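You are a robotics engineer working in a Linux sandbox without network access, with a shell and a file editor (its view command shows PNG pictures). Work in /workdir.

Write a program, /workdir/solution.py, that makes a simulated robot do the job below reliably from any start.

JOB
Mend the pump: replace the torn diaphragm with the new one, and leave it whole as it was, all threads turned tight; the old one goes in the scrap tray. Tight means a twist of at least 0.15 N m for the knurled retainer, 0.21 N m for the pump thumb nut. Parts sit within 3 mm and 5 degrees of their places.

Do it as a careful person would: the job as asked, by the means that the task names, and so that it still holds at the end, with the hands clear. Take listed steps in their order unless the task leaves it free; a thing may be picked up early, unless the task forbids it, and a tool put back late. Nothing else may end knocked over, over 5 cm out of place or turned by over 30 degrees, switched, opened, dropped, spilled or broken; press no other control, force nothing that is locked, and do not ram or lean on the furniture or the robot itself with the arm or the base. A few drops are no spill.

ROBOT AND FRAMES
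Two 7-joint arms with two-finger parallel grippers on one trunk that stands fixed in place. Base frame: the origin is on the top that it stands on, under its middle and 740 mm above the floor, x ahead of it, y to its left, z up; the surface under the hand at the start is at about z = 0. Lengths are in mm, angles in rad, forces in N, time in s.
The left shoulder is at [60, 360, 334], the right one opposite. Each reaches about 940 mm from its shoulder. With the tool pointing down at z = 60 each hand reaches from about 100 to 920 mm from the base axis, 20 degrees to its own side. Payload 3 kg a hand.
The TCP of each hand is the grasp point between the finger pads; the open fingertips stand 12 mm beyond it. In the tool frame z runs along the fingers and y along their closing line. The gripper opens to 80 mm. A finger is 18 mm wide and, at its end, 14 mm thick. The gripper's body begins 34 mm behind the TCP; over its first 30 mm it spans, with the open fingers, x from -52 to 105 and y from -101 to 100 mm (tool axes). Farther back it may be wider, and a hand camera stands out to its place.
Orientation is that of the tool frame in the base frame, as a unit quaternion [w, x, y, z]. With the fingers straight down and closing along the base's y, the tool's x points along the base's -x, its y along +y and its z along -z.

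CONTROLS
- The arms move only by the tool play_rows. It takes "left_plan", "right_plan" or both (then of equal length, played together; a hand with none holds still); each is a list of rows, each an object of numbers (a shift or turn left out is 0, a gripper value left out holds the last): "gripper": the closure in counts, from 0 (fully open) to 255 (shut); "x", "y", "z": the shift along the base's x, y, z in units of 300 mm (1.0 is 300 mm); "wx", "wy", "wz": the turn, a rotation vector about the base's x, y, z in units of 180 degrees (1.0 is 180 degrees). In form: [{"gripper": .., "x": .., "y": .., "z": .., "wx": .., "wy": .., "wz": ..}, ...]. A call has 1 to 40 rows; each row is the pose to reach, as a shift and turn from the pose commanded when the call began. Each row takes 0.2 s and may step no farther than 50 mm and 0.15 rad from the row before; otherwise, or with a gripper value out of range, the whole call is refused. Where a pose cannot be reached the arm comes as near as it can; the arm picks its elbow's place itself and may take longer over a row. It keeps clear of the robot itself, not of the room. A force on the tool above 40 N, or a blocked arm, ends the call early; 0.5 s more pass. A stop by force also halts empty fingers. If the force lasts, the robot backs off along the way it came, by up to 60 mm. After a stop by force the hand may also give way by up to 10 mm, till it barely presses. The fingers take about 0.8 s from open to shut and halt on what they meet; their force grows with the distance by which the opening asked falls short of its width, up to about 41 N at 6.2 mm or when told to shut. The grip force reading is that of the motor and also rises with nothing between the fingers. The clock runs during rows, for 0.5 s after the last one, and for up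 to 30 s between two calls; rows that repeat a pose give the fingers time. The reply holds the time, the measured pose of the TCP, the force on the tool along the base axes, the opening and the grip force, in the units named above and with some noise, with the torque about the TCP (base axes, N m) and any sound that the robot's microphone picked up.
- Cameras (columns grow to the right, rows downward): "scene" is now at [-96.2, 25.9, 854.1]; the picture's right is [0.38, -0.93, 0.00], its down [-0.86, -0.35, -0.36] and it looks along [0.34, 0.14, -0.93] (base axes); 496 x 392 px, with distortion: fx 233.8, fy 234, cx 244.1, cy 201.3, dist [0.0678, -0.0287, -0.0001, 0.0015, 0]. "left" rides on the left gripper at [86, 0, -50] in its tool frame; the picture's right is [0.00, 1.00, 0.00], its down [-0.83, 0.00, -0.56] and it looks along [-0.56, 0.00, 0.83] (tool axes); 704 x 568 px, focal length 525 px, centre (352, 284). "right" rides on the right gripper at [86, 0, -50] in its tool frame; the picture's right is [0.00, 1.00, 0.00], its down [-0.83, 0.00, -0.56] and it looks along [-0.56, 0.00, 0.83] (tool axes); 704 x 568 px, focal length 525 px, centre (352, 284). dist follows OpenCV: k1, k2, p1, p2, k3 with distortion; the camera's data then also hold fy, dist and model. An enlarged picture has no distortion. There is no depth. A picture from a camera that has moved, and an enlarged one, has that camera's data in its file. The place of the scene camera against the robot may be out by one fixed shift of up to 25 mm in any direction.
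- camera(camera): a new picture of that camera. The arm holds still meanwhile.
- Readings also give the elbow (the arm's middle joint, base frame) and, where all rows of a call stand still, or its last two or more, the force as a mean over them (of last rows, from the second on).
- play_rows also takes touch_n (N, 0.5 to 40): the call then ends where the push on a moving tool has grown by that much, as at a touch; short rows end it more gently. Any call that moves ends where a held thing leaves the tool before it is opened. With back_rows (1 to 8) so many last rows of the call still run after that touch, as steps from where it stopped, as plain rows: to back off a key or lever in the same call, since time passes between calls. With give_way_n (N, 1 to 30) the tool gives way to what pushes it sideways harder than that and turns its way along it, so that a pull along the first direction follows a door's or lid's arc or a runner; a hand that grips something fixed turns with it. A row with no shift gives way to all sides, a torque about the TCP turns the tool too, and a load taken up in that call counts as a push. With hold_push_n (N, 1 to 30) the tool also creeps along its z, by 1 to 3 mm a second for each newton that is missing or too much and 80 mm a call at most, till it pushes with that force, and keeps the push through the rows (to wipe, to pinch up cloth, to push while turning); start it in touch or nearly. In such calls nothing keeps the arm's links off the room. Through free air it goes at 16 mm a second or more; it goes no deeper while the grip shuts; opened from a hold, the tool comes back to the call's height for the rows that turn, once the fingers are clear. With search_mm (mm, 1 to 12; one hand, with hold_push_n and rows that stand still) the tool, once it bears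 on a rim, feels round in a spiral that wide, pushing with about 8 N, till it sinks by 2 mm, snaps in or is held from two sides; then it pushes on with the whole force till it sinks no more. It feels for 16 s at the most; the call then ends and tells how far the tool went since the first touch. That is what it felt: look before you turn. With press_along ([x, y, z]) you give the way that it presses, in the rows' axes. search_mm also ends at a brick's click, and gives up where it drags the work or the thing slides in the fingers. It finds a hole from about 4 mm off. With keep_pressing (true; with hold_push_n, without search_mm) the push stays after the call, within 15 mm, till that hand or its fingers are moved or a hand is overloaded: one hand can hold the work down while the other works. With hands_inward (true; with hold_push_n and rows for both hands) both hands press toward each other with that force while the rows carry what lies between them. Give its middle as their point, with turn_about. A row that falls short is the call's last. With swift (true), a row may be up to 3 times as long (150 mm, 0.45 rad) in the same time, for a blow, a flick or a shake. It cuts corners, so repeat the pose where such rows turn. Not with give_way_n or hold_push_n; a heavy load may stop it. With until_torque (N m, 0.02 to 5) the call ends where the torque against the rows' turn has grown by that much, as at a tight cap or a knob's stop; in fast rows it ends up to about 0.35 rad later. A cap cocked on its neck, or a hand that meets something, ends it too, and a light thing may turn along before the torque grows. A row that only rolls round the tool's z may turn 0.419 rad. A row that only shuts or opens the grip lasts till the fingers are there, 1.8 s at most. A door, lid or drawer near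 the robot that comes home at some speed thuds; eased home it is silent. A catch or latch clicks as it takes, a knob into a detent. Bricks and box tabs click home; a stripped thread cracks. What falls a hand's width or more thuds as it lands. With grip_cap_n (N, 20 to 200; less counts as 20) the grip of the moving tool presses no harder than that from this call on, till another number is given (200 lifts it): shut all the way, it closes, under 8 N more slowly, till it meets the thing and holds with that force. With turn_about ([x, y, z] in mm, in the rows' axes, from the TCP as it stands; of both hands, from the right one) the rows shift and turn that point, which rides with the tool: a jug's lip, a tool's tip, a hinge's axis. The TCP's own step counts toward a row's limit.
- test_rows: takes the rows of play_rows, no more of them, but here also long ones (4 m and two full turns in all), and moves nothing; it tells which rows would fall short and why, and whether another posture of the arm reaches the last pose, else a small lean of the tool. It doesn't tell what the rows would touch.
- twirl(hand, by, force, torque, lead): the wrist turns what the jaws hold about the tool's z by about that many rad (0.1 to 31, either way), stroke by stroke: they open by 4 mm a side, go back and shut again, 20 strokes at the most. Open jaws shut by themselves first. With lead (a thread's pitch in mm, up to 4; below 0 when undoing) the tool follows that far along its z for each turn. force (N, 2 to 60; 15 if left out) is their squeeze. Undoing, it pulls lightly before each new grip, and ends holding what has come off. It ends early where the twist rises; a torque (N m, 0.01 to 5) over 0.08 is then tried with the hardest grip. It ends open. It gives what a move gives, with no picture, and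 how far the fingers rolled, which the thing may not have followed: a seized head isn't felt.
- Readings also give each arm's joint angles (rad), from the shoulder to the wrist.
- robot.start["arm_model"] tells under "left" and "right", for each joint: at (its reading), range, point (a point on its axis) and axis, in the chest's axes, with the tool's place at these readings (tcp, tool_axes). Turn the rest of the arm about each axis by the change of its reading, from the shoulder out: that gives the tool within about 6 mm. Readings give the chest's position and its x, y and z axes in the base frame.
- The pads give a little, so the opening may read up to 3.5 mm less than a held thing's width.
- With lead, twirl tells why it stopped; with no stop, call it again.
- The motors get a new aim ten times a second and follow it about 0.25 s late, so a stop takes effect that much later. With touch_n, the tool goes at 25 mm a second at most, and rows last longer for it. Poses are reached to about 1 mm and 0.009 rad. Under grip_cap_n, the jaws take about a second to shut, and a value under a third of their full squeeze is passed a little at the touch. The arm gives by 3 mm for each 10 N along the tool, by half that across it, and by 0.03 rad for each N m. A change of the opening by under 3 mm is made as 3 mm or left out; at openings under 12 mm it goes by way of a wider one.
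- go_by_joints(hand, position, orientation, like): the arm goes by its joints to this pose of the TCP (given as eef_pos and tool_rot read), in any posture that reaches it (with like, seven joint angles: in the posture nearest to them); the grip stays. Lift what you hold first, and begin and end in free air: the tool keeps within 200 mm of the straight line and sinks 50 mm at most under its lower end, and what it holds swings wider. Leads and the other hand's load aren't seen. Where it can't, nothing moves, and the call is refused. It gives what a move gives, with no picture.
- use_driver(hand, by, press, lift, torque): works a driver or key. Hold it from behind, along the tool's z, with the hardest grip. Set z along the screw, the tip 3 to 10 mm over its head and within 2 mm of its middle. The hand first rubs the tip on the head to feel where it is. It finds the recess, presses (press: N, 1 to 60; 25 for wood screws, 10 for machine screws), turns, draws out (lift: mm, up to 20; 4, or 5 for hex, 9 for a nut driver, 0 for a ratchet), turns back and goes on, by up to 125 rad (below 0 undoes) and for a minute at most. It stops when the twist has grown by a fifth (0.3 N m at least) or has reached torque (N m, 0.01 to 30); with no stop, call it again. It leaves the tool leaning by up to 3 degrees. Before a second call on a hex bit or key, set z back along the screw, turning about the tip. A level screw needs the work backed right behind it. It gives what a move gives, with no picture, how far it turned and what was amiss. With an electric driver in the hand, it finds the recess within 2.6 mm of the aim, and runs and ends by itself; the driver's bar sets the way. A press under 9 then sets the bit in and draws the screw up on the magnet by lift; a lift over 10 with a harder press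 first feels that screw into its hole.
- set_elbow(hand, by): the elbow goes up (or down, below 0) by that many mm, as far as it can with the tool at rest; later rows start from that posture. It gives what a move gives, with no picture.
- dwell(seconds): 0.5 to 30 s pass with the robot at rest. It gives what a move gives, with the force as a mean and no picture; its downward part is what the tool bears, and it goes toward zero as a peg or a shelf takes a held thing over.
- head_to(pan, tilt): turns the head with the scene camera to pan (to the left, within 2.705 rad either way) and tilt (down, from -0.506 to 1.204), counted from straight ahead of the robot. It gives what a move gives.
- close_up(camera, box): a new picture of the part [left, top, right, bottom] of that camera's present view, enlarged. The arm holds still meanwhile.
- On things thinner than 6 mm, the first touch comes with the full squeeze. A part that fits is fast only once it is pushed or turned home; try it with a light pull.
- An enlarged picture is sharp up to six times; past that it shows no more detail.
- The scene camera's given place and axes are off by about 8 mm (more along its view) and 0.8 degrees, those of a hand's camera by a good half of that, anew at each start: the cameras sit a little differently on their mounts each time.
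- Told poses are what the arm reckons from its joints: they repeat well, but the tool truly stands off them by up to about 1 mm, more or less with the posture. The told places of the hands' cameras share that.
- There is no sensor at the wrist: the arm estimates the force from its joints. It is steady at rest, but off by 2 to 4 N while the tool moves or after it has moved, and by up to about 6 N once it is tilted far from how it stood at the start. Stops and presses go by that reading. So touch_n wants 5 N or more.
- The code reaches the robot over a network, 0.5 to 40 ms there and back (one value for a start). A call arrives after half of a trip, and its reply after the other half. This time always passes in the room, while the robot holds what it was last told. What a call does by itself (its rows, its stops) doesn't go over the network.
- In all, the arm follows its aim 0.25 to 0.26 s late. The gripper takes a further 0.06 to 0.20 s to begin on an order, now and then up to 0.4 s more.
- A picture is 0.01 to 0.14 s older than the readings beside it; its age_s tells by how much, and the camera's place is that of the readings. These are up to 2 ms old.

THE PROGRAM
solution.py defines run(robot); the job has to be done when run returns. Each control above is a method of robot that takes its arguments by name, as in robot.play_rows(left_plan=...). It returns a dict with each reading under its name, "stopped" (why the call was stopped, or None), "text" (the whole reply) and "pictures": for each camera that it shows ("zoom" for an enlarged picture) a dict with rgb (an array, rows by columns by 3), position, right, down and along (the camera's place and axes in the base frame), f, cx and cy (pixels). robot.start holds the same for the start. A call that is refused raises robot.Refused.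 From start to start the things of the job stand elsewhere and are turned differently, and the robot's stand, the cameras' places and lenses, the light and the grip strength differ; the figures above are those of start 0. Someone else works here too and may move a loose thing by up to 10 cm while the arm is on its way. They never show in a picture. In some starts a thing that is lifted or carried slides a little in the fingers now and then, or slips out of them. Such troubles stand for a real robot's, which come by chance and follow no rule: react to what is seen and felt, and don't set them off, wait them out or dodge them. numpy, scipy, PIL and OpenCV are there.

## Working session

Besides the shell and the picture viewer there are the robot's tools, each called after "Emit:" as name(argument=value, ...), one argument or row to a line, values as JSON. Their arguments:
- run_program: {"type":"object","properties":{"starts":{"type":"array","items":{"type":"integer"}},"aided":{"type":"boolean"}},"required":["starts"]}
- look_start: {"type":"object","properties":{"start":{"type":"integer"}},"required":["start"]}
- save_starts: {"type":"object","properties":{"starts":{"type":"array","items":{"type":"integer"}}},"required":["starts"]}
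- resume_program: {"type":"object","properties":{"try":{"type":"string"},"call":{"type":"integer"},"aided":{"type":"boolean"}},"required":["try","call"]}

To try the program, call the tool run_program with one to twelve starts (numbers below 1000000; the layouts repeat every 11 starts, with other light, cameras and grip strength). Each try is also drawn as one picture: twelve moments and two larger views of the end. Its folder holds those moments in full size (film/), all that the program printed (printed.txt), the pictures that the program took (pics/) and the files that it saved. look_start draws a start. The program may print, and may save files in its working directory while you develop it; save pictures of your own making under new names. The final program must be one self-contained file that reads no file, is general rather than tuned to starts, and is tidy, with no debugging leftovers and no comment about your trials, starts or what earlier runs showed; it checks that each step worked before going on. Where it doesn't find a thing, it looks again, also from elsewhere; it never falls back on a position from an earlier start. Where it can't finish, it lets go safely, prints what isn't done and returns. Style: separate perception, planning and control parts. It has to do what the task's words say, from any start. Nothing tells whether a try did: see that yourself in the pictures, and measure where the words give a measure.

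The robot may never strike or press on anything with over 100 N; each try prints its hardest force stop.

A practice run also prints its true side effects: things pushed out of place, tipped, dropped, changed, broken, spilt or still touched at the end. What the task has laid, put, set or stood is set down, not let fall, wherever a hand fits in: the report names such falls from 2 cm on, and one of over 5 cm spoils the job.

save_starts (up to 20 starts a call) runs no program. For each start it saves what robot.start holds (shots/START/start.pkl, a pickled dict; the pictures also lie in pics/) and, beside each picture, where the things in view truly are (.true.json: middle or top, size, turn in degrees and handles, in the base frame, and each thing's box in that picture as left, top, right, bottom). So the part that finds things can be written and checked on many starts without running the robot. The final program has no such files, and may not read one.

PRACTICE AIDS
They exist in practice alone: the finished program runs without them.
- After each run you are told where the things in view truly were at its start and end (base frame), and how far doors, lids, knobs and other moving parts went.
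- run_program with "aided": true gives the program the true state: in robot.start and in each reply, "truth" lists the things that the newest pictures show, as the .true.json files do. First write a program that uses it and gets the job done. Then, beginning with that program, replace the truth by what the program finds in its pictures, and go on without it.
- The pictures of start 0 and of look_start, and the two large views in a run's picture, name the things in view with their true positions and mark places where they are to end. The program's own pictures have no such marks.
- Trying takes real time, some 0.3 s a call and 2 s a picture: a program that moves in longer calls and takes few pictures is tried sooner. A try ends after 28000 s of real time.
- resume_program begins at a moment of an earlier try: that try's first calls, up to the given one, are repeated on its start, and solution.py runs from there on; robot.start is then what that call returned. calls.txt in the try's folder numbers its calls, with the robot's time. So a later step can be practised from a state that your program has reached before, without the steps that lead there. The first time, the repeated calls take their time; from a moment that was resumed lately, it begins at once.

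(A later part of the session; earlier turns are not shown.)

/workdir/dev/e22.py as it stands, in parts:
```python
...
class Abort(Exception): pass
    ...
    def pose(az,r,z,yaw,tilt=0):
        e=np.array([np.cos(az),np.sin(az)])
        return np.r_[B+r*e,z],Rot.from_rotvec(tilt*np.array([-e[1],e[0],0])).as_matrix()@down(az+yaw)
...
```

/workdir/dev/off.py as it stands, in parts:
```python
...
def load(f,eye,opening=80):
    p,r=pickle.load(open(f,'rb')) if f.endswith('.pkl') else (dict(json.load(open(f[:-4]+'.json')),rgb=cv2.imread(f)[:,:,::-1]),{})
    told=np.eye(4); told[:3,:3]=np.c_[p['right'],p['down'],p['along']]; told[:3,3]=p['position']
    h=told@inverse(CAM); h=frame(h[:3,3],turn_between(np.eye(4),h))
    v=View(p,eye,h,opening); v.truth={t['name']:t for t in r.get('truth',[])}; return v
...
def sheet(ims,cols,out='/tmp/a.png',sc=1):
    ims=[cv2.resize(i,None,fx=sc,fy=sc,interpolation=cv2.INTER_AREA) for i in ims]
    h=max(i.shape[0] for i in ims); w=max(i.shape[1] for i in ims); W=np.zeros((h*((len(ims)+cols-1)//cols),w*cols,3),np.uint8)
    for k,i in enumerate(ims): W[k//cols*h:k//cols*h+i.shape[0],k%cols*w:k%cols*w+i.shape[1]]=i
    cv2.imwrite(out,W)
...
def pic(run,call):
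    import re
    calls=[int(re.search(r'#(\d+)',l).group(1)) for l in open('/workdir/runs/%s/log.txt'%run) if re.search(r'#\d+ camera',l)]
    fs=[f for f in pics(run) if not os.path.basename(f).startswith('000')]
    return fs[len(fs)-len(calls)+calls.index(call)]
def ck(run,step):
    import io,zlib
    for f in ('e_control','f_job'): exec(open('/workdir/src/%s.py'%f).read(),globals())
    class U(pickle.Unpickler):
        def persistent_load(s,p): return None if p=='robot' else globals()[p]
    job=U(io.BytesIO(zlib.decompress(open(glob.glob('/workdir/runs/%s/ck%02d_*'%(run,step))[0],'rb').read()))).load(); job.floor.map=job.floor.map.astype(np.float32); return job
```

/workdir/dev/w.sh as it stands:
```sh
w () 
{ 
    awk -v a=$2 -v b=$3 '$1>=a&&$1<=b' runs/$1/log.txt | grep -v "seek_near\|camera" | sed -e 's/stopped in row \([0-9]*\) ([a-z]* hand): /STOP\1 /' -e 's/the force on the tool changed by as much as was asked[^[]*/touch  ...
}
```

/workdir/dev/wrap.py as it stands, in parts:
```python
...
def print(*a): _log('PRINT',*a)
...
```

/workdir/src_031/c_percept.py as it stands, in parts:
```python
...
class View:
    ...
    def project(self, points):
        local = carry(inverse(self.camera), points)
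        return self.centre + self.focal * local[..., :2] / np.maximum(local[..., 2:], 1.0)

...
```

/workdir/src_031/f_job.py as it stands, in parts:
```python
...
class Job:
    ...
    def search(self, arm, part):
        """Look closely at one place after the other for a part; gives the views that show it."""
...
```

View /tmp/a.png

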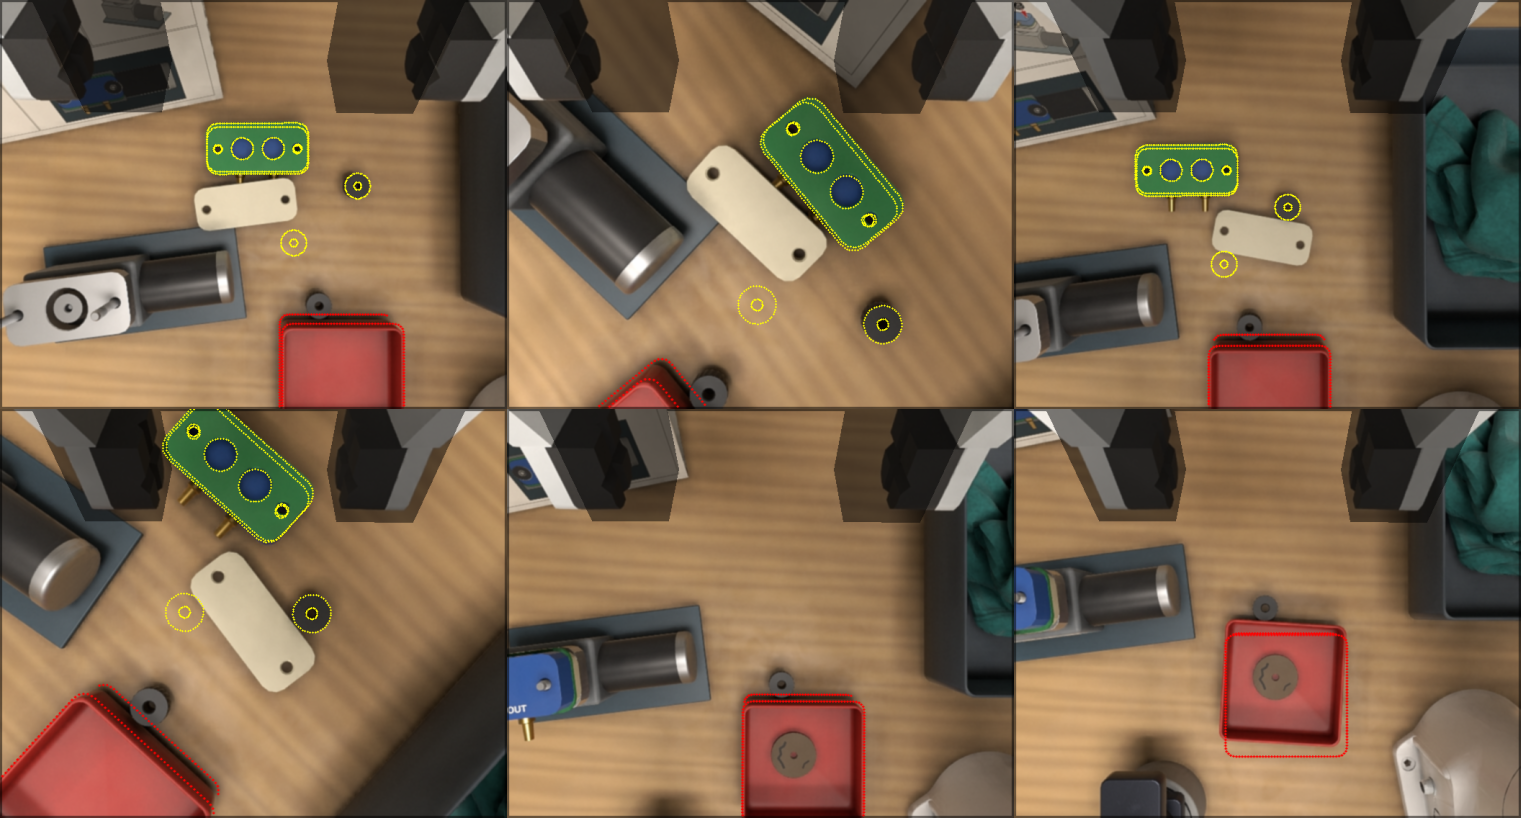

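```bash
cd /workdir; cat > /tmp/a3.py <<'E'
exec(open('dev/off.py').read())
import re
def crop(R,c,eye,P,r=90,sc=2):
    v=load(pic(R,c),eye,44); u=v.project(np.array(P,float)).round().astype(int); im=cv2.imread(pic(R,c)); im=cv2.copyMakeBorder(im,r,r,r,r,0)
    im=im[u[1]:u[1]+2*r,u[0]:u[0]+2*r][::-1,::-1]; return cv2.resize(np.clip(im*1.4,0,255).astype(np.uint8),(380,380),interpolation=cv2.INTER_CUBIC)
def cam_after(R,pat,n=0):
    L=open('runs/%s/log.txt'%R).read().split('\n'); i=next(k for k,l in enumerate(L) if pat in l)
    return [int(re.search(r'#(\d+)',l).group(1)) for l in L[i:] if 'camera' in l][n]
R='031_start74'; job=ck(R,5); eye=job.right.eye; pp=job.pump.pose[:3,3]
ims=[crop(R,cam_after(R,'STEP 5 '),eye,pp+(0,0,107),240), crop(R,cam_after(R,'STEP 14 ',0)-0,eye,(385,-50,24),240), crop(R,cam_after(R,'inspect valve'),eye,pp+(0,0,107),240)]
ims+=[crop(R,c,eye,(210.6,-119.2,8),45) for c in (701,705,711)]
ims+=[crop(R,cam_after(R,'STEP 18 ',0),eye,pp+(0,0,135),200),crop(R,cam_after(R,'STEP 19 ',0),eye,pp+(0,0,135),200)]
sheet(ims,4)
E
python3 /tmp/a3.py; . dev/w.sh; w 031_start70 890 990 170 70 | grep -v set_
```

```text
 890.1 #414 r 13 [235.1 128.3 161.1] y-69.0 t0.3 F [0.1 0.3 0.5] w 55.4 [0.471 0.248 0.744 2.325 -0.286 0.649 -0.506]
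 890.1 hold [0.4 -0.1 -4.6] y-0.5 t0.1 -> [235.2 127.9 156.5] y-69.4 t0.3 
 891.1 #416 r 2 [236.3 127.7 158.5] y-68.6 t0.3 F [0.2 -0.6 0.1] w 55.4 
 893.3 #417 r 8 t [236.2 128.3 144.3] y-68.6 t0.5 F [0.4 -1.0 4.3] w 55.4 
 895.8 #418 r 10 [236.3 127.4 142.1] y-68.7 t0.2 F [-1.4 -0.6 0.3] w 55.4 [0.496 0.297 0.71 2.327 -0.346 0.616 -0.473]
 895.8 push_home head gasket
 896.8 #419 r 2 [236.3 127.4 142.6] y-68.8 t0.3 F [0.0 1.0 -1.1] w 55.4 
 900.9 #420 r 18 t [235.9 128.1 112.4] y-68.8 t0.2 F [2.0 -1.8 2.9] w 55.4 STOP18 touch 
 901.7 #421 r 1 [235.9 128.1 112.2] y-68.8 t0.2 F [1.5 -3.1 6.5] w 55.4 
 901.7 hold [0.2 -0.2 -5.1] y-0.5 t1.7 -> [235.7 127.9 107.1] y-69.3 t1.6 
 902.9 #423 r 2 [235.9 128.1 112.1] y-68.8 t0.2 F [1.4 -0.7 1.2] w 69.5 
 902.9 inspect head gasket
 904.5 #424 r 5 [236.0 127.3 191.7] y-68.8 t0.3 F [1.8 0.2 0.6] w 69.5 
 904.5 expect pump [235.5 127.7 0.0] y-69.8 t0.0 
 904.5 STEP 15 fit the pump head cpu 33
 904.5 pick_up pump head
 909.4 #428 r 16 [408.5 -119.7 93.5] y-89.0 t0.1 F [0.5 -0.5 1.3] w 69.5 [0.152 0.166 0.414 2.646 -0.201 0.353 -0.84]
 911.2 #430 r 1 [408.5 -119.7 93.6] y-89.0 t0.1 F [0.4 -0.5 1.3] w 64.4 
 911.2 expect pump head [409.1 -119.4 0.0] y-89.6 t0.0 
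 912.7 #432 r 4 [409.2 -119.5 44.1] y-89.0 t0.2 F [1.4 -0.8 1.0] w 64.4 
 916.2 #433 r 15 t [409.0 -119.5 13.8] y-89.0 t0.2 F [1.2 0.6 0.9] w 64.4 
 917.8 #434 r 1 [408.9 -119.4 13.8] y-89.1 t0.2 F [1.5 0.9 0.8] w 50.0 
 917.8 took [-0.0 0.0 -13.8] y0.0 t0.0
 921.0 #435 r 13 [409.1 -119.6 185.4] y-89.0 t0.2 F [0.8 0.7 -1.9] w 50.0 [0.126 -0.127 0.489 2.635 0.099 0.623 -1.056]
 921.0 fit pump head
 924.0 #437 r 12 [235.7 127.0 170.0] y-69.1 t0.3 F [1.4 0.6 -2.1] w 50.0 [0.394 0.236 0.822 2.327 -0.286 0.668 -0.506]
 924.0 hold [-0.7 0.1 -13.7] y-0.2 t0.2 -> [235.6 127.7 156.3] y-69.3 t0.2 
 925.0 #439 r 2 [235.4 127.0 167.5] y-68.7 t0.3 F [1.3 0.7 -2.5] w 50.0 
 927.4 #440 r 8 t [236.1 127.0 154.3] y-68.7 t0.4 F [1.8 0.0 -0.5] w 50.0 STOP8 touch 
 928.1 #441 r 1 [236.2 127.1 154.0] y-68.8 t0.3 F [1.4 -0.3 3.4] w 50.0 
 930.7 #442 r 10 [236.1 126.9 153.9] y-69.0 t0.3 F [1.4 -0.5 4.6] w 50.0 [0.419 0.279 0.791 2.33 -0.339 0.635 -0.473]
 931.4 #443 r 1 t [236.2 126.9 153.8] y-69.1 t0.4 F [1.0 -0.9 6.8] w 50.0 
 932.4 #444 r 2 [235.6 126.8 169.3] y-68.6 t0.2 F [0.2 -1.7 -2.8] w 50.0 
 933.4 #446 r 2 [236.9 127.2 169.6] y-68.7 t0.3 F [0.8 -1.3 -2.5] w 50.0 
 933.4 hold [0.1 -0.0 -13.5] y-0.3 t0.2 -> [236.9 127.1 156.1] y-69.0 t0.1 
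 934.4 #448 r 2 [237.0 127.6 167.7] y-68.7 t0.3 F [1.2 -1.0 -2.1] w 50.0 
 936.5 #449 r 8 t [237.0 127.5 155.0] y-68.6 t0.3 F [1.4 -0.9 -1.3] w 50.0 STOP8 touch 
 937.3 #450 r 1 [236.5 127.6 154.2] y-68.8 t0.2 F [-0.7 -1.3 3.3] w 50.0 
 939.9 #451 r 10 [236.6 127.1 153.9] y-68.9 t0.2 F [-2.3 -3.1 1.8] w 50.0 [0.421 0.281 0.789 2.323 -0.34 0.648 -0.475]
 940.6 #452 r 1 t [236.6 127.4 153.5] y-69.0 t0.5 F [-3.0 -3.6 5.5] w 50.0 
 941.5 #453 r 2 [237.2 127.9 169.4] y-68.7 t0.3 F [2.8 0.2 -1.7] w 50.0 
 942.5 #455 r 2 [234.1 127.6 169.9] y-68.7 t0.3 F [2.7 0.6 -1.7] w 50.0 
 942.5 hold [0.1 -0.3 -13.7] y-0.4 t0.4 -> [234.0 127.5 156.2] y-69.0 t0.4 
 943.6 #457 r 2 [234.3 128.0 167.7] y-68.7 t0.3 F [3.2 1.6 -1.1] w 50.0 
 946.1 #458 r 8 t [235.3 128.3 154.5] y-68.9 t0.5 F [0.9 0.6 -1.3] w 50.0 STOP8 touch 
 946.8 #459 r 1 [235.3 128.2 154.3] y-68.9 t0.7 F [3.7 0.9 2.1] w 50.0 
 949.4 #460 r 10 [235.4 128.2 154.1] y-69.1 t0.6 F [4.9 -0.1 2.4] w 50.0 [0.419 0.279 0.789 2.33 -0.337 0.628 -0.473]
 950.1 #461 r 1 t [235.4 128.2 154.1] y-69.1 t0.6 F [4.7 -1.2 5.2] w 50.0 
 951.1 #462 r 2 [234.7 127.9 169.4] y-68.7 t0.4 F [1.7 1.3 -1.7] w 50.0 
 952.0 #464 r 2 [236.6 129.0 169.5] y-68.7 t0.4 F [1.2 0.8 -1.8] w 50.0 
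 952.0 hold [-0.0 -0.1 -13.4] y-0.3 t0.5 -> [236.5 129.1 156.1] y-68.9 t0.2 
 953.1 #466 r 2 [236.4 129.1 167.0] y-68.7 t0.4 F [0.9 -0.1 -1.9] w 50.0 
 955.5 #467 r 8 t [236.2 128.4 154.5] y-68.7 t0.3 F [0.4 -0.1 -2.4] w 50.0 STOP8 touch 
 956.2 #468 r 1 [236.2 128.7 154.2] y-68.9 t0.2 F [-1.8 -3.1 2.3] w 50.0 
 958.8 #469 r 10 [236.2 128.5 154.1] y-69.0 t0.2 F [-1.9 -3.4 2.9] w 50.0 [0.424 0.284 0.787 2.321 -0.339 0.644 -0.473]
 959.5 #470 r 1 t [236.3 128.5 154.0] y-69.1 t0.1 F [-2.3 -4.5 5.6] w 50.0 
 960.5 #471 r 2 [236.3 128.7 168.9] y-68.7 t0.4 F [1.8 -0.2 -2.3] w 50.0 
 961.5 #473 r 2 [235.3 127.1 169.5] y-68.7 t0.4 F [1.4 -0.1 -1.8] w 50.0 
 961.5 hold [-0.1 -0.3 -13.6] y-0.4 t0.5 -> [235.0 127.1 155.9] y-69.0 t0.2 
 962.5 #475 r 2 [234.9 127.0 167.8] y-68.7 t0.4 F [1.9 -0.4 -1.8] w 50.0 
 964.8 #476 r 8 t [236.0 127.1 154.4] y-68.7 t0.4 F [2.8 1.0 -0.2] w 50.0 STOP8 touch 
 965.6 #477 r 1 [236.0 126.8 154.2] y-68.9 t0.8 F [4.6 2.5 2.5] w 50.0 
 968.1 #478 r 10 [236.0 127.1 153.9] y-69.2 t0.8 F [4.3 2.6 3.4] w 50.0 [0.415 0.276 0.791 2.337 -0.33 0.621 -0.48]
 968.9 #479 r 1 t [236.1 127.2 153.8] y-69.1 t0.9 F [4.3 1.9 5.5] w 50.0 
 969.8 #480 r 2 [235.4 126.2 169.0] y-68.7 t0.4 F [2.0 0.0 -1.9] w 50.0 
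 970.8 #482 r 2 [235.4 128.6 169.2] y-68.7 t0.4 F [2.3 0.0 -1.4] w 50.0 
 970.8 hold [-0.1 -0.1 -13.6] y-0.3 t0.6 -> [235.3 128.8 155.6] y-68.9 t0.3 
 971.8 #484 r 2 [235.5 128.7 167.8] y-68.7 t0.4 F [1.9 0.6 -1.2] w 50.0 
```

View /tmp/a.png

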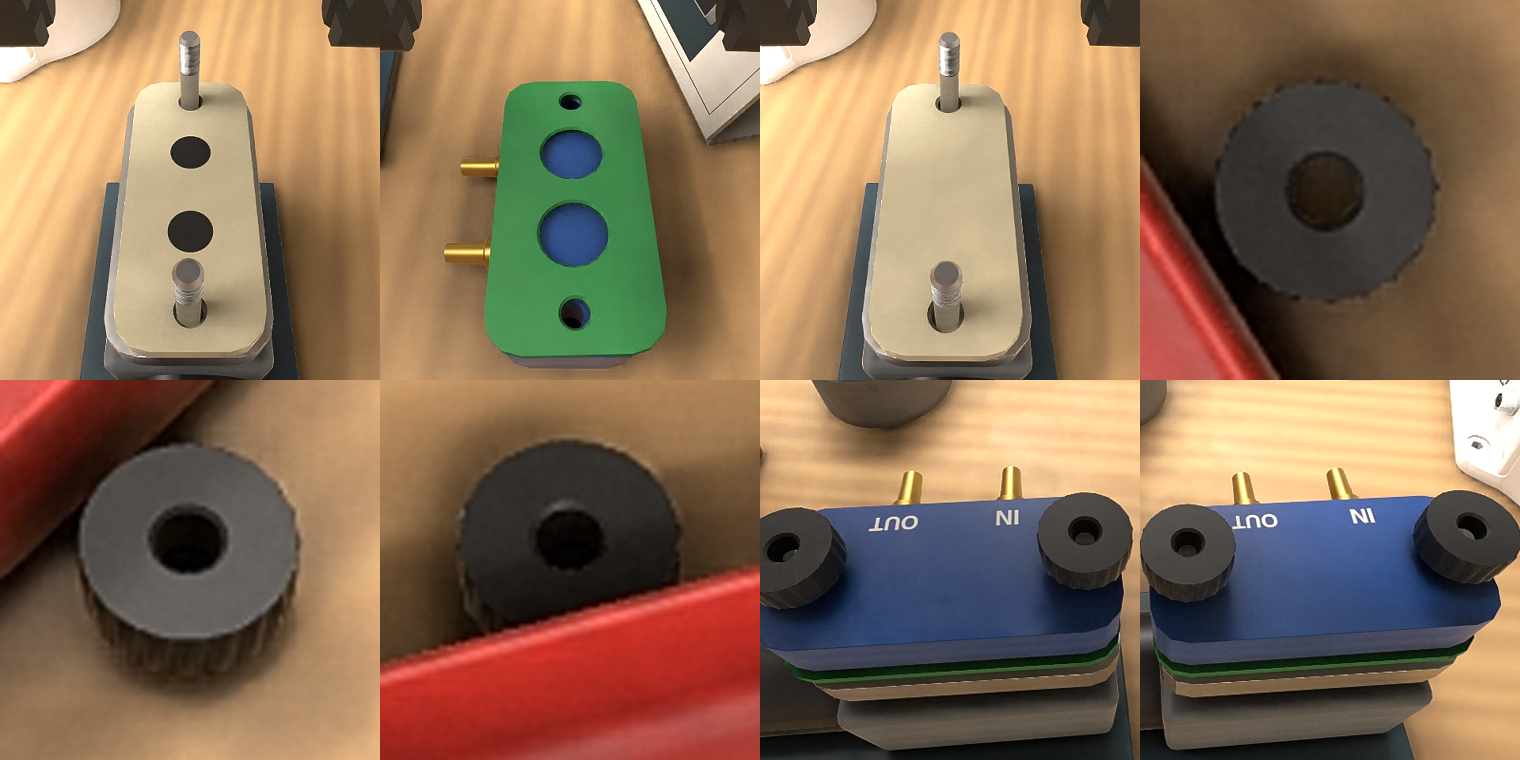

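```bash
cd /workdir; grep -h "FALLEN thumb" runs/028_start*/log.txt /dev/null | head -0; for f in runs/028_start*/log.txt runs/027_start*/log.txt; do grep -n "FALLEN thumb" $f | sed "s|^|$(dirname $f | xargs basename) |" ; done | awk '{print}' | cut -c1-260 | grep -E "t1[0-9][0-9]|t9|t8" | head -20
```

```text
028_start42 223:  347.4  FALLEN thumb nut 3 [ 327. -208.] [326.0 -207.8 17.9] y0.0 t180.0 mid [ 326.  -207.8    9.4] sup 0.86 tint 1.00 [([326.0, -207.0, 9.0], 33.0, 180), ([288.0, -99.0, 9.0], -110.0, 0)]
028_start42 265:  409.5  FALLEN thumb nut 3 [ 284. -249.] [281.2 -249.3 18.5] y0.0 t180.0 mid [ 281.2 -249.3   10. ] sup 0.83 tint 0.99 [([282.0, -248.0, 9.0], 34.0, 180), ([288.0, -99.0, 9.0], -110.0, 0)]
028_start42 317:  481.6  FALLEN thumb nut 3 [ 400. -171.] [410.6 -174.9 15.0] y158.4 t89.6 mid [ 402.7 -171.8   15. ] sup 0.77 tint 0.82 [([402.0, -170.0, 15.0], 68.0, 90), ([288.0, -99.0, 9.0], -110.0, 0)]
028_start43 143:  203.0  FALLEN thumb nut 3 [ 253. -233.] [251.3 -234.4 17.4] y0.0 t180.0 mid [ 251.3 -234.4    8.9] sup 0.92 tint 1.00 [([219.0, 167.0, 139.0], -89.0, 0), ([251.0, -235.0, 9.0], 114.0, 180)]
028_start43 193:  286.7  FALLEN thumb nut 3 [ 311. -130.] [323.9 -131.0 14.6] y-179.2 t90.0 mid [ 315.4 -131.1   14.6] sup 0.83 tint 0.83 [([219.0, 167.0, 139.0], -89.0, 0), ([315.0, -131.0, 15.0], -90.0, 90)]
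028_start44 140:  204.7  FALLEN thumb nut 3 [ 252. -129.] [251.5 -128.3 17.8] y0.0 t180.0 mid [ 251.5 -128.3    9.3] sup 0.72 tint 1.00 [([239.0, 193.0, 139.0], -84.0, 0), ([250.0, -129.0, 9.0], 0.0, 180)]
028_start44 188:  281.2  FALLEN thumb nut 3 [ 204. -272.] [213.3 -296.5 34.5] y0.1 t86.8 mid [ 221.8 -296.5   35. ] sup 0.52 tint 1.00 [([239.0, 193.0, 139.0], -84.0, 0), ([316.0, -120.0, 15.0], 67.0, 90)]
028_start44 200:  300.8  FALLEN thumb nut 3 [301.  56.] [248.1 42.7 101.1] y5.0 t94.9 mid [256.5  43.4 100.4] sup 0.31 tint 1.00 [([239.0, 193.0, 139.0], -84.0, 0), ([316.0, -120.0, 15.0], 67.0, 90)]
028_start44 238:  361.4  FALLEN thumb nut 3 [ 322. -117.] [325.1 -123.8 14.4] y157.6 t90.4 mid [ 317.3 -120.6   14.3] sup 0.68 tint 0.85 [([239.0, 193.0, 139.0], -84.0, 0), ([316.0, -120.0, 15.0], 67.0, 90)]
028_start45 134:  195.5  FALLEN thumb nut 3 [ 332. -171.] [330.7 -172.8 18.2] y0.0 t180.0 mid [ 330.7 -172.8    9.7] sup 0.77 tint 0.99 [([190.0, 145.0, 139.0], -53.0, 0), ([332.0, -173.0, 9.0], 144.0, 180)]
028_start45 179:  263.5  FALLEN thumb nut 3 [ 338. -143.] [347.5 -150.2 16.2] y152.5 t90.4 mid [ 339.9 -146.3   16.1] sup 0.70 tint 0.92 [([190.0, 145.0, 139.0], -53.0, 0), ([341.0, -147.0, 14.0], -117.0, 90)]
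028_start45 378:  498.0  FALLEN thumb nut 3 [273.  35.] [240.2 43.3 3.4] y54.2 t88.6 mid [245.1  50.2   3.6] sup -0.09 tint 1.00 [([127.0, -28.0, 14.0], -78.0, 90), ([312.0, -121.0, 9.0], 169.0, 0)]
028_start45 388:  518.4  FALLEN thumb nut 3 [240.   3.] [228.3 43.9 79.4] y-3.7 t110.6 mid [236.2  43.4  76.4] sup 0.22 tint 0.98 [([127.0, -28.0, 14.0], -78.0, 90), ([312.0, -121.0, 9.0], 169.0, 0)]
028_start45 396:  535.7  FALLEN thumb nut 3 [312.  58.] [320.9 5.8 82.1] y131.6 t96.2 mid [315.3  12.1  81.2] sup 0.49 tint 0.98 [([127.0, -28.0, 14.0], -78.0, 90), ([312.0, -121.0, 9.0], 169.0, 0)]
028_start45 445:  610.3  FALLEN thumb nut 3 [261. 132.] [274.4 107.9 129.6] y-161.1 t91.2 mid [266.3 105.1 129.5] sup 0.50 tint 1.00 [([127.0, -28.0, 14.0], -78.0, 90), ([312.0, -121.0, 9.0], 169.0, 0)]
028_start45 457:  636.2  FALLEN thumb nut 3 [129. -27.] [135.0 -25.6 15.8] y-168.0 t89.3 mid [126.7 -27.4  15.9] sup 0.68 tint 0.81 [([127.0, -28.0, 14.0], -78.0, 90), ([312.0, -121.0, 9.0], 169.0, 0)]
028_start45 548:  735.5  FALLEN thumb nut 3 [241.   3.] [234.0 52.0 90.2] y-39.1 t110.9 mid [240.1  47.   87.2] sup 0.25 tint 0.95 [([127.0, -28.0, 14.0], -78.0, 90), ([312.0, -121.0, 9.0], 169.0, 0)]
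028_start45 629:  781.8  FALLEN thumb nut 3 [216. 110.] [229.7 146.9 30.9] y40.4 t102.2 mid [236.1 152.2  29.1] sup 0.31 tint 0.80 [([127.0, -28.0, 14.0], -78.0, 90), ([312.0, -121.0, 9.0], 169.0, 0)]
028_start45 637:  801.1  FALLEN thumb nut 3 [312.  58.] [273.1 106.2 99.6] y-126.9 t91.9 mid [268.   99.4  99.3] sup 0.39 tint 0.95 [([127.0, -28.0, 14.0], -78.0, 90), ([312.0, -121.0, 9.0], 169.0, 0)]
028_start45 715:  829.2  FALLEN thumb nut 3 [170. 170.] [222.3 172.6 123.3] y-141.8 t97.1 mid [215.7 167.4 122.3] sup 0.44 tint 0.66 [([127.0, -28.0, 14.0], -78.0, 90), ([312.0, -121.0, 9.0], 169.0, 0)]
```

```bash
cd /workdir; cat > /tmp/a4.py <<'E'
exec(open('dev/off.py').read())
import re
def crop(R,c,eye,P,r=45):
    v=load(pic(R,c),eye,44); u=v.project(np.array(P,float)).round().astype(int); im=cv2.imread(pic(R,c)); im=cv2.copyMakeBorder(im,r,r,r,r,0)
    im=im[u[1]:u[1]+2*r,u[0]:u[0]+2*r][::-1,::-1]; return cv2.resize(np.clip(im*1.6,0,255).astype(np.uint8),(250,250),interpolation=cv2.INTER_CUBIC)
def cams_before(R,t):
    L=open('runs/%s/log.txt'%R).read().split('\n')
    return [int(re.search(r'#(\d+)',l).group(1)) for l in L if re.search(r'#\d+ camera',l) and float(l.split()[0])<=t+0.01][-3:]
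ims=[]
for R,t,P in (('028_start42',347.4,(326,-207.8,9)),('028_start43',286.7,(315.4,-131.1,14.6)),('031_start67',986.0,(279,-154,9)),('031_start74',1373.6,(210.6,-119.2,8)),('028_start43',203.0,(251.3,-234.4,9)),('031_start74',1434.0,(225.4,-119.3,8))):
    eye=ck(R,1).right.eye
    ims+=[crop(R,c,eye,P) for c in cams_before(R,t)]
sheet(ims,6)
E
python3 /tmp/a4.py
```

```text
(no output)
```

View /tmp/a.png

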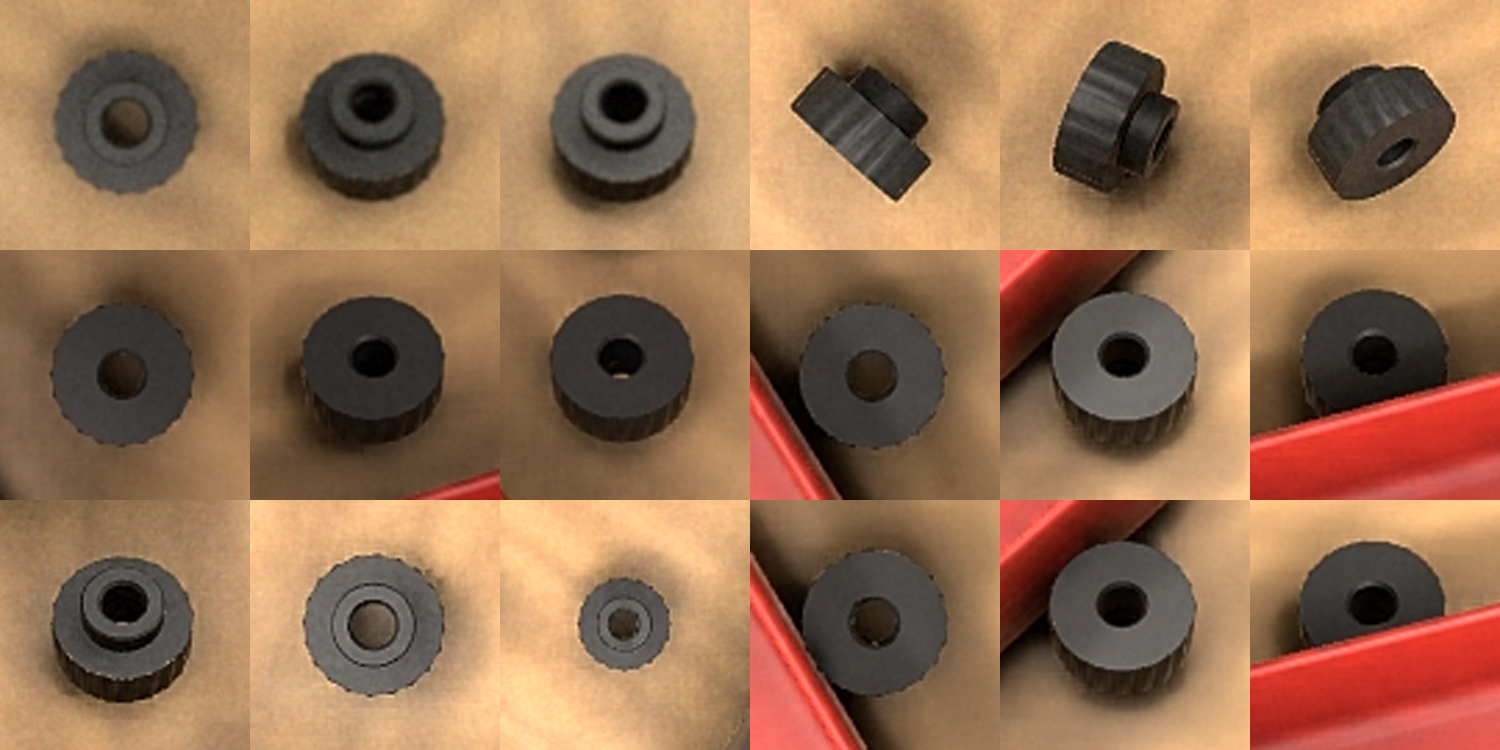

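```bash
cd /workdir; cat > /tmp/y1.py <<'E'
import re,sys,glob,numpy as np
for f in sorted(glob.glob('runs/%s_start*/log.txt'%sys.argv[1])):
    L=open(f).read().split('\n'); py=None; out=[]; cur=None
    for i,l in enumerate(L):
        m=re.search(r'(expect|measure) pump \[(\S+) (\S+) \S+\] y(\S+)',l)
        if m: pp=np.array([float(m[2]),float(m[3])]); py=float(m[4])
        m=re.match(r'\s*\S+ fit (\w+ \w+)',l)
        if m and m[1] not in('thumb nut','new diaphragm'): cur=[m[1].split()[0][:2]+m[1].split()[1][:1],[],0]; out.append(cur)
        elif 'STEP' in l or 'push_home' in l: cur=None
        m=re.search(r' hold \[(\S+) (\S+) \S+\] y(\S+)',l)
        if m and cur:
            n=re.search(r'\[(\S+) (\S+) \S+\] y(\S+)',L[i+1] if 'play' in L[i+1] else L[i+2])
            if n: cur[1].append(float(n[3])+float(m[3])-py)
        if cur and ' play r 10 ' in l: cur[2]+=1
    print(f[5:16],' | '.join('%s %s r%d'%(c[0],' '.join('%.1f'%e for e in c[1][:3]),c[2]) for c in out))
E
python3 /tmp/y1.py 031; python3 /tmp/y1.py 029; grep -E "expect pump \[|measure pump" runs/031_start70/log.txt | awk '{printf "%s %s %s %s; ", $1,$4,$5,$7}'
```

```text
031_start64 chp 0.5 r0 | vap 0.6 r0 | heg 0.7 r1 | puh 0.8 r0
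031_start65 chp 0.1 r0 | vap 0.2 r0 | heg 0.3 r1 | puh -0.1 r0
031_start66 chp 0.3 r0 | vap 0.2 r0 | heg 0.3 r0 | puh 0.4 r0
031_start67 chp 0.3 r0 | vap 0.1 r0 | heg 0.3 r0 | puh 0.2 r0
031_start68 chp -0.1 r0 | vap 0.0 r0 | heg 0.1 r0 | puh -0.0 r0
031_start69 chp 0.0 r0 | vap -0.1 r0 | heg 0.1 r0 | puh -0.2 r0
031_start70 chp 0.6 r0 | vap 0.8 r1 | heg 0.8 r1 | puh 0.9 0.8 0.7 r7 | puh 0.6 0.9 0.9 r7 | puh 0.9 0.7 1.0 r7 | puh 0.1 r0
031_start71 chp -0.1 r0 | vap -0.3 r0 | heg -0.3 r1 | puh -0.1 r0
031_start72 chp 0.1 r0 | vap -0.3 r0 | heg -0.1 r0 | puh 0.0 r0
031_start73 chp 0.1 r0 | vap -0.2 r0 | heg -0.3 r0 | puh 0.0 r0
031_start74 chp 0.0 r1 | vap 0.1 r1 | heg 0.2 r0 | puh 0.0 r1
031_start75 chp -0.4 r0 | vap -0.1 r0 | heg -0.2 r0 | puh -0.2 r0
029_start52 chp 0.4 r1 | vap 0.4 r1 | heg 0.3 r1 | puh 0.4 r2
029_start53 chp 0.4 r0 | vap 0.1 r0 | heg 0.3 r0 | puh 0.5 r0
029_start54 chp 0.2 r0 | vap -0.2 r0 | heg -0.2 r0 | puh -0.3 r0
029_start55 chp -0.1 r0 | vap -0.2 r0 | heg 0.2 r1 | puh -0.1 r0
029_start56 chp 0.2 r0 | vap 0.1 r0 | heg 0.2 r1 | puh 0.0 r0
029_start57 chp 0.2 r0 | vap 0.3 r0 | heg 0.0 r1 | puh 0.3 r0
029_start58 
029_start59 chp -0.2 r0 | vap -0.3 r0 | heg -0.4 r0 | puh -0.1 r0
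029_start60 
029_start61 
029_start62 chp 0.1 r0 | vap 0.2 r0 | heg 0.1 r1 | puh 0.5 r0
71.2 [238.9 129.2 y-71.7; 81.9 [238.5 129.2 y-71.8; 183.4 [239.3 129.0 y-71.7; 285.0 [238.4 128.7 y-71.6; 311.6 [238.8 128.8 y-71.5; 336.4 [238.5 129.0 y-71.4; 361.8 [238.6 128.9 y-71.5; 387.1 [238.2 129.0 y-71.7; 522.2 [238.5 128.9 y-71.9; 653.6 [238.3 128.8 y-71.7; 803.8 [235.9 127.0 y-70.7; 836.9 [236.0 127.2 y-69.8; 871.2 [236.0 127.4 y-69.9; 904.5 [235.5 127.7 y-69.8; 1250.8 [236.5 127.0 y-69.8; 1377.8 [234.5 126.8 y-70.7; 1496.2 [234.1 126.0 y-70.7; 1499.9 [234.6 125.8 y-70.7; 1523.9 [232.8 125.6 y-70.1; 1527.5 [232.3 125.8 y-69.8; 1552.6 [232.1 125.7 y-69.7; 
```

```bash
cd /workdir; for s in 70 71 72 66 67; do echo == $s; grep -E "scrap tray \[|measure pump|find pump" runs/031_start$s/log.txt | grep -v seek_near | cut -c1-90 | head -7; done; grep -E "seek_near scrap" runs/031_start70/log.txt | head -5
```

```text
== 70
    9.6  find pump [150.3 211.8 0.0] y-149.7 t0.0  [ 0. -0.  3.]
    9.6  find scrap tray [183.6 -112.7 0.0] y17.5 t0.0  [ 0. -0.  3.]
   71.2  measure pump [238.9 129.2 0.0] y-71.7 t0.0  [ 0.6 -0.9  2.8]
  534.6  expect scrap tray [184.6 -113.6 0.0] y17.7 t0.0  
  542.8  expect scrap tray [184.8 -113.5 0.0] y17.7 t0.0  
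 1560.5  find pump [232.1 126.1 0.0] y-69.7 t0.0  [ 0.6 -0.9  2.8]
 1607.2  find pump [148.4 214.1 0.0] y-149.3 t0.0  [ 0.6 -0.9  2.8]
== 71
    9.5  find pump [171.4 219.2 0.0] y-105.9 t0.0  [-0.   0.   8.1]
    9.5  find scrap tray [144.8 -67.3 0.0] y-9.9 t0.0  [-0.   0.   8.1]
   62.5  measure pump [225.7 139.0 0.0] y-73.6 t0.0  [-1.6  0.8  8.1]
  522.0  expect scrap tray [141.2 -74.7 0.0] y-13.7 t0.0  
  530.1  expect scrap tray [141.4 -74.7 0.0] y-13.8 t0.0  
 1236.3  find pump [221.5 136.4 -0.0] y-74.8 t0.0  [-1.6  0.8  8.1]
 1271.7  find pump [171.2 218.1 0.0] y-106.1 t0.0  [-1.6  0.8  8.1]
== 72
    9.7  find pump [173.8 188.9 0.0] y-51.1 t0.0  [ 0.  -0.   3.9]
    9.7  find scrap tray [139.8 -118.6 0.0] y-2.8 t0.0  [ 0.  -0.   3.9]
   64.0  measure pump [210.1 106.3 0.0] y-59.4 t0.0  [0.8 1.5 3.7]
  537.0  expect scrap tray [139.5 -115.3 0.0] y-2.9 t0.0  
  545.4  expect scrap tray [138.1 -110.0 0.0] y-2.3 t0.0  
  824.2  find scrap tray [138.0 -108.4 0.0] y-2.4 t0.0  [0.8 1.5 3.7]
 1300.2  find pump [208.3 106.4 0.0] y-59.4 t0.0  [0.8 1.5 3.7]
== 66
    9.6  find pump [191.3 212.7 0.0] y-131.2 t0.0  [ 0.   0.  -3.7]
    9.6  find scrap tray [160.7 -55.6 0.0] y-30.1 t0.0  [ 0.   0.  -3.7]
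   64.5  measure pump [245.8 151.1 0.0] y-82.0 t0.0  [-1.8  1.8 -3.7]
  531.8  expect scrap tray [161.8 -59.7 0.0] y-29.9 t0.0  
  539.9  expect scrap tray [162.1 -59.7 0.0] y-29.9 t0.0  
 1251.9  find pump [246.6 153.2 0.0] y-83.9 t0.0  [-1.8  1.8 -3.7]
 1286.4  find pump [188.4 208.8 -0.0] y-131.3 t0.0  [-1.8  1.8 -3.7]
== 67
    9.5  find pump [134.7 190.3 0.0] y-76.8 t0.0  [-0.   0.  -0.3]
    9.5  find scrap tray [185.6 -112.8 0.0] y-12.9 t0.0  [-0.   0.  -0.3]
   63.2  measure pump [217.0 101.4 0.0] y-56.9 t0.0  [-2.  -0.7 -1. ]
  531.9  expect scrap tray [181.2 -115.8 0.0] y-12.9 t0.0  
  540.5  expect scrap tray [181.3 -116.0 0.0] y-12.9 t0.0  
  969.1  find scrap tray [181.5 -116.2 0.0] y-12.8 t0.0  [-2.  -0.7 -1. ]
 1586.7  find scrap tray [181.5 -116.4 0.0] y-12.9 t0.0  [-2.  -0.7 -1. ]
    9.6    seek_near scrap tray [183.6 -112.7 0.0] y17.5 t0.0 sup 0.98 n 201
    9.6    seek_near scrap tray [183.6 -112.7 0.0] y17.5 t0.0 sup 0.97 n 201
   71.2    seek_near scrap tray [183.3 -112.7 0.0] y17.6 t0.0 sup 0.82 n 201
  534.6    seek_near scrap tray [184.6 -113.6 0.0] y17.7 t0.0 sup 0.97 n 123
  542.8    seek_near scrap tray [184.8 -113.5 0.0] y17.7 t0.0 sup 0.96 n 124
```

```bash
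cd /workdir; . dev/w.sh; w 031_start70 14 60 150 30 | grep -v set_; echo; t=$(grep " scrap torn" runs/031_start70/log.txt | awk '{print int($1)}'); w 031_start70 $t $((t+25)) 150 30 | grep -v set_
```

```text
 26.2 #13 r 12 [224.4 44.8 185.0] y-149.7 t0.1 F [0.7 1.1 1.0] w 79.9 [0.946 -0.079 0.243 2.594 0.035 0.627 0.63]
 27.0 #15 r 1 [224.5 44.8 185.0] y-149.7 t0.1 F [0.6 1.1 1.0] w 79.9 
 31.2 #16 r 12 [42.2 148.4 174.8] y-149.7 t0.2 F [0.5 0.6 2.0] w 79.9 [0.501 0.288 1.093 2.346 -0.398 0.702 1.358]
 32.9 #17 r 6 [42.5 148.6 86.1] y-149.7 t0.3 F [0.5 0.0 1.6] w 79.9 
 38.3 #18 r 24 t [42.2 149.1 37.8] y-149.7 t0.1 F [-0.1 0.8 1.8] w 79.9 
 39.9 #19 r 1 [42.2 149.5 38.2] y-149.7 t0.2 F [-1.2 5.3 1.0] w 54.5 
 41.3 #20 r 4 [44.5 147.6 44.2] y-149.1 t0.2 F [2.6 6.4 -14.0] w 54.5 
 46.0 #21 r 21 [204.5 55.3 46.4] y-89.0 t0.4 F [-2.6 -2.7 -11.6] w 54.5 [0.195 0.572 0.871 2.485 -1.052 0.49 0.387]
 49.2 #22 r 13 [276.9 11.1 46.4] y-72.1 t0.6 F [-2.3 8.0 -14.7] w 54.5 [-0.042 0.574 0.897 2.512 -1.08 0.489 -0.087]
 50.5 #23 r 4 [277.2 9.9 40.7] y-72.1 t0.2 F [-4.7 -1.0 10.2] w 54.5 
 51.7 #24 r 2 [278.4 8.1 41.0] y-72.1 t0.2 F [0.3 0.9 0.8] w 79.7 
 54.2 #25 r 10 [224.4 44.8 184.6] y-72.1 t0.1 F [2.0 0.3 0.7] w 79.7 [-0.592 0.391 1.726 2.564 -0.595 0.733 -0.269]
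 57.4 #27 r 13 [496.4 -61.5 403.8] y-100.6 t0.2 F [0.2 -0.2 1.1] w 79.7 [-0.977 0.627 1.859 1.963 -0.607 1.414 -0.333]

 531.2 #225 r 8 [238.7 129.1 184.9] y-36.3 t0.2 F [1.6 0.2 0.2] w 50.0 
 531.2 scrap torn diaphragm
 534.6 #227 r 14 [197.7 -84.6 178.2] y-116.4 t6.7 F [2.7 0.1 0.3] w 50.0 [0.614 -0.457 0.569 2.906 0.347 0.78 -0.255]
 534.6 expect scrap tray [184.6 -113.6 0.0] y17.7 t0.0 
 537.1 #229 r 9 [190.3 -103.1 33.3] y-116.3 t6.9 F [0.5 -0.3 0.7] w 50.0 
 539.1 #230 r 7 t [190.6 -102.9 19.9] y-116.3 t6.9 F [1.4 0.9 -0.3] w 50.0 
 540.2 #231 r 2 [190.6 -103.0 19.9] y-116.3 t6.9 F [1.4 0.9 -0.2] w 64.1 
 542.8 #232 r 10 [197.5 -84.9 178.5] y-116.3 t6.9 F [1.3 -0.5 -0.4] w 64.1 [0.532 -0.48 0.665 2.899 0.41 0.801 -0.3]
 542.8 expect scrap tray [184.8 -113.5 0.0] y17.7 t0.0 
 542.8 expect torn diaphragm [191.2 -104.0 4.0] y0.0 t0.0 
 542.8 STEP 9 fetch the new diaphragm cpu 29
 543.9 #234 r 2 [197.6 -84.9 185.3] y-116.3 t6.9 F [0.7 0.2 -0.1] w 64.1 
 548.7 #237 r 16 [400.1 -430.0 330.0] y180.0 t0.2 F [1.5 0.4 -0.3] w 64.1 [-0.08 -0.637 -0.113 2.674 -0.079 1.105 -0.136]
 553.6 #239 l 21 [330.2 609.3 334.3] y60.3 t0.3 F [1.3 -1.0 2.5] w 79.9 [0.094 -0.773 -0.74 2.585 -0.529 1.229 -2.382]
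 555.0 #240 l 4 [330.4 609.4 329.8] y45.0 t0.3 F [0.5 -2.7 2.0] w 79.9 
```

```bash
cd /workdir; . dev/w.sh; w 031_start70 1556 1610 150 40 | grep -v set_; echo; w 031_start72 533 546 150 30 | grep -v set_; echo; w 031_start71 18 50 150 30 | grep -v set_
```

```text
 1557.7 #829 r 21 [278.9 143.9 345.5] y-118.9 t23.7 F [0.1 -0.6 0.4] w 38.2 [0.812 0.119 0.241 1.878 0.333 1.374 -0.117]
 1560.5 #830 r 11 [292.8 170.1 400.2] y-179.2 t34.3 F [-0.6 -0.3 0.9] w 38.2 [0.901 0.257 0.094 1.574 0.469 1.655 0.941]
 1560.5 find pump [232.1 126.1 0.0] y-69.7 t0.0 [ 0.6 -0.9 2.8]
 1560.5 wheel
 1566.5 #833 r 21 [224.5 45.0 185.4] y-69.2 t0.2 F [1.3 0.1 2.4] w 38.2 [0.956 -0.08 0.232 2.594 0.028 0.628 -0.77]
 1567.2 #834 r 1 [224.6 45.1 185.5] y-69.2 t0.2 F [1.3 0.1 2.4] w 38.2 
 1568.4 #836 r 1 [224.6 45.1 185.4] y-69.2 t0.2 F [1.3 0.1 2.4] w 79.9 
 1570.0 #837 r 5 [275.4 9.2 175.3] y-69.2 t0.2 F [0.8 0.7 0.6] w 79.9 
 1571.7 #838 r 6 [275.3 9.3 86.1] y-69.2 t0.2 F [-0.3 0.1 0.4] w 79.9 
 1577.1 #839 r 24 t [275.4 9.0 37.7] y-69.2 t0.2 F [0.9 -0.3 1.1] w 79.9 
 1578.7 #840 r 1 [275.0 8.9 37.7] y-69.3 t0.3 F [0.6 0.1 2.3] w 54.4 
 1580.1 #841 r 4 [273.9 9.7 43.6] y-69.5 t0.7 F [-1.6 7.9 -16.9] w 54.4 
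 1584.8 #842 r 21 [145.8 68.6 45.4] y-107.7 t0.1 F [1.1 -3.1 -12.7] w 53.6 [1.379 0.326 -0.005 2.58 -0.002 0.237 0.112]
 1590.0 #843 r 16 [42.5 152.2 45.1] y-149.6 t0.6 F [0.7 -2.8 -12.3] w 53.8 [0.817 0.618 0.707 2.265 -0.827 0.545 1.648]
 1591.3 #844 r 4 [42.1 152.0 42.6] y-149.6 t0.6 F [-0.2 -9.8 7.7] w 53.8 
 1592.5 #845 r 2 [42.7 153.0 42.5] y-149.1 t0.2 F [2.4 -0.6 0.6] w 79.7 
 1595.6 #846 r 13 [225.1 44.9 185.1] y-149.0 t0.1 F [0.0 1.2 1.1] w 79.7 [-0.634 0.321 1.773 2.571 -0.501 0.702 1.007]
 1598.8 #848 r 13 [496.4 -61.3 403.3] y-100.1 t0.2 F [0.9 0.5 0.2] w 79.7 [-0.85 0.874 1.885 1.932 -0.815 1.569 -0.199]
 1603.0 #849 go_b r 0 [495.8 -61.6 403.6] y-100.7 t0.2 F [0.4 -0.4 1.1] w 79.7 [0.572 -0.101 0.026 2.002 0.002 1.239 -0.785]
 1607.2 #851 r 18 [293.1 170.0 400.8] y-179.8 t33.8 F [0.0 -0.8 1.7] w 79.7 [0.778 0.257 0.236 1.581 0.438 1.635 0.969]
 1607.2 find pump [148.4 214.1 0.0] y-149.3 t0.0 [ 0.6 -0.9 2.8]
 1607.2 PRINT The pump is mended.
 1607.2 finish
 1609.5 #854 l 2 [330.2 610.3 379.5] y-145.4 t0.5 F [1.6 0.2 1.1] w 64.4 

 537.0 #239 r 21 [182.0 -87.7 176.1] y-154.4 t13.9 F [-0.3 -0.8 0.3] w 50.0 [0.456 -0.468 0.702 2.868 0.555 0.932 0.225]
 537.0 expect scrap tray [139.5 -115.3 0.0] y-2.9 t0.0 
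 539.5 #241 r 9 [143.5 -104.0 34.0] y-154.8 t13.6 F [-1.3 -0.3 -0.8] w 50.1 
 541.7 #242 r 8 t [143.2 -103.6 20.0] y-154.8 t13.6 F [0.2 0.2 -0.2] w 50.1 
 542.8 #243 r 2 [143.2 -103.7 20.0] y-154.8 t13.6 F [0.3 0.2 -0.1] w 64.1 
 545.4 #244 r 10 [181.5 -87.1 175.9] y-154.9 t13.6 F [-1.4 -0.5 -1.8] w 64.1 [0.372 -0.504 0.798 2.864 0.616 0.956 0.187]
 545.4 expect scrap tray [138.1 -110.0 0.0] y-2.3 t0.0 
 545.4 expect torn diaphragm [137.5 -98.5 4.0] y0.0 t0.0 
 545.4 STEP 9 fetch the new diaphragm cpu 28

 26.8 #13 r 17 [224.7 45.2 185.4] y-105.7 t0.1 F [0.5 1.1 0.5] w 79.9 [0.855 -0.082 0.335 2.595 0.045 0.623 -0.143]
 27.5 #15 r 1 [224.8 45.2 185.4] y-105.8 t0.1 F [0.4 1.3 0.4] w 79.9 
 29.4 #16 r 7 [136.8 99.4 175.4] y-105.8 t0.1 F [1.5 -0.8 2.0] w 79.9 
 31.1 #17 r 6 [137.0 99.0 85.8] y-105.8 t0.1 F [-0.3 0.9 0.9] w 79.9 
 36.4 #18 r 24 t [137.1 98.7 38.3] y-105.8 t0.1 F [1.3 -0.6 0.4] w 79.9 
 38.0 #19 r 1 [138.2 98.6 38.0] y-106.3 t0.3 F [3.2 -0.6 -0.2] w 53.8 
 39.3 #20 r 4 [137.5 99.7 43.6] y-106.5 t0.5 F [3.4 7.6 -19.0] w 53.8 
 44.0 #21 r 21 [259.8 20.5 45.8] y-74.1 t0.6 F [-2.7 7.4 -15.3] w 53.8 [0.67 0.34 0.328 2.59 -0.414 0.248 -0.464]
 45.3 #22 r 4 [260.5 19.1 39.4] y-74.0 t0.3 F [-4.2 -1.8 3.5] w 53.8 
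 46.4 #23 r 2 [260.4 18.0 39.7] y-74.3 t0.3 F [0.7 -0.6 0.1] w 79.9 
 48.9 #24 r 10 [224.3 44.6 185.1] y-74.3 t0.1 F [0.9 0.2 0.8] w 79.9 [0.576 -0.098 0.62 2.597 0.096 0.623 -0.73]
```

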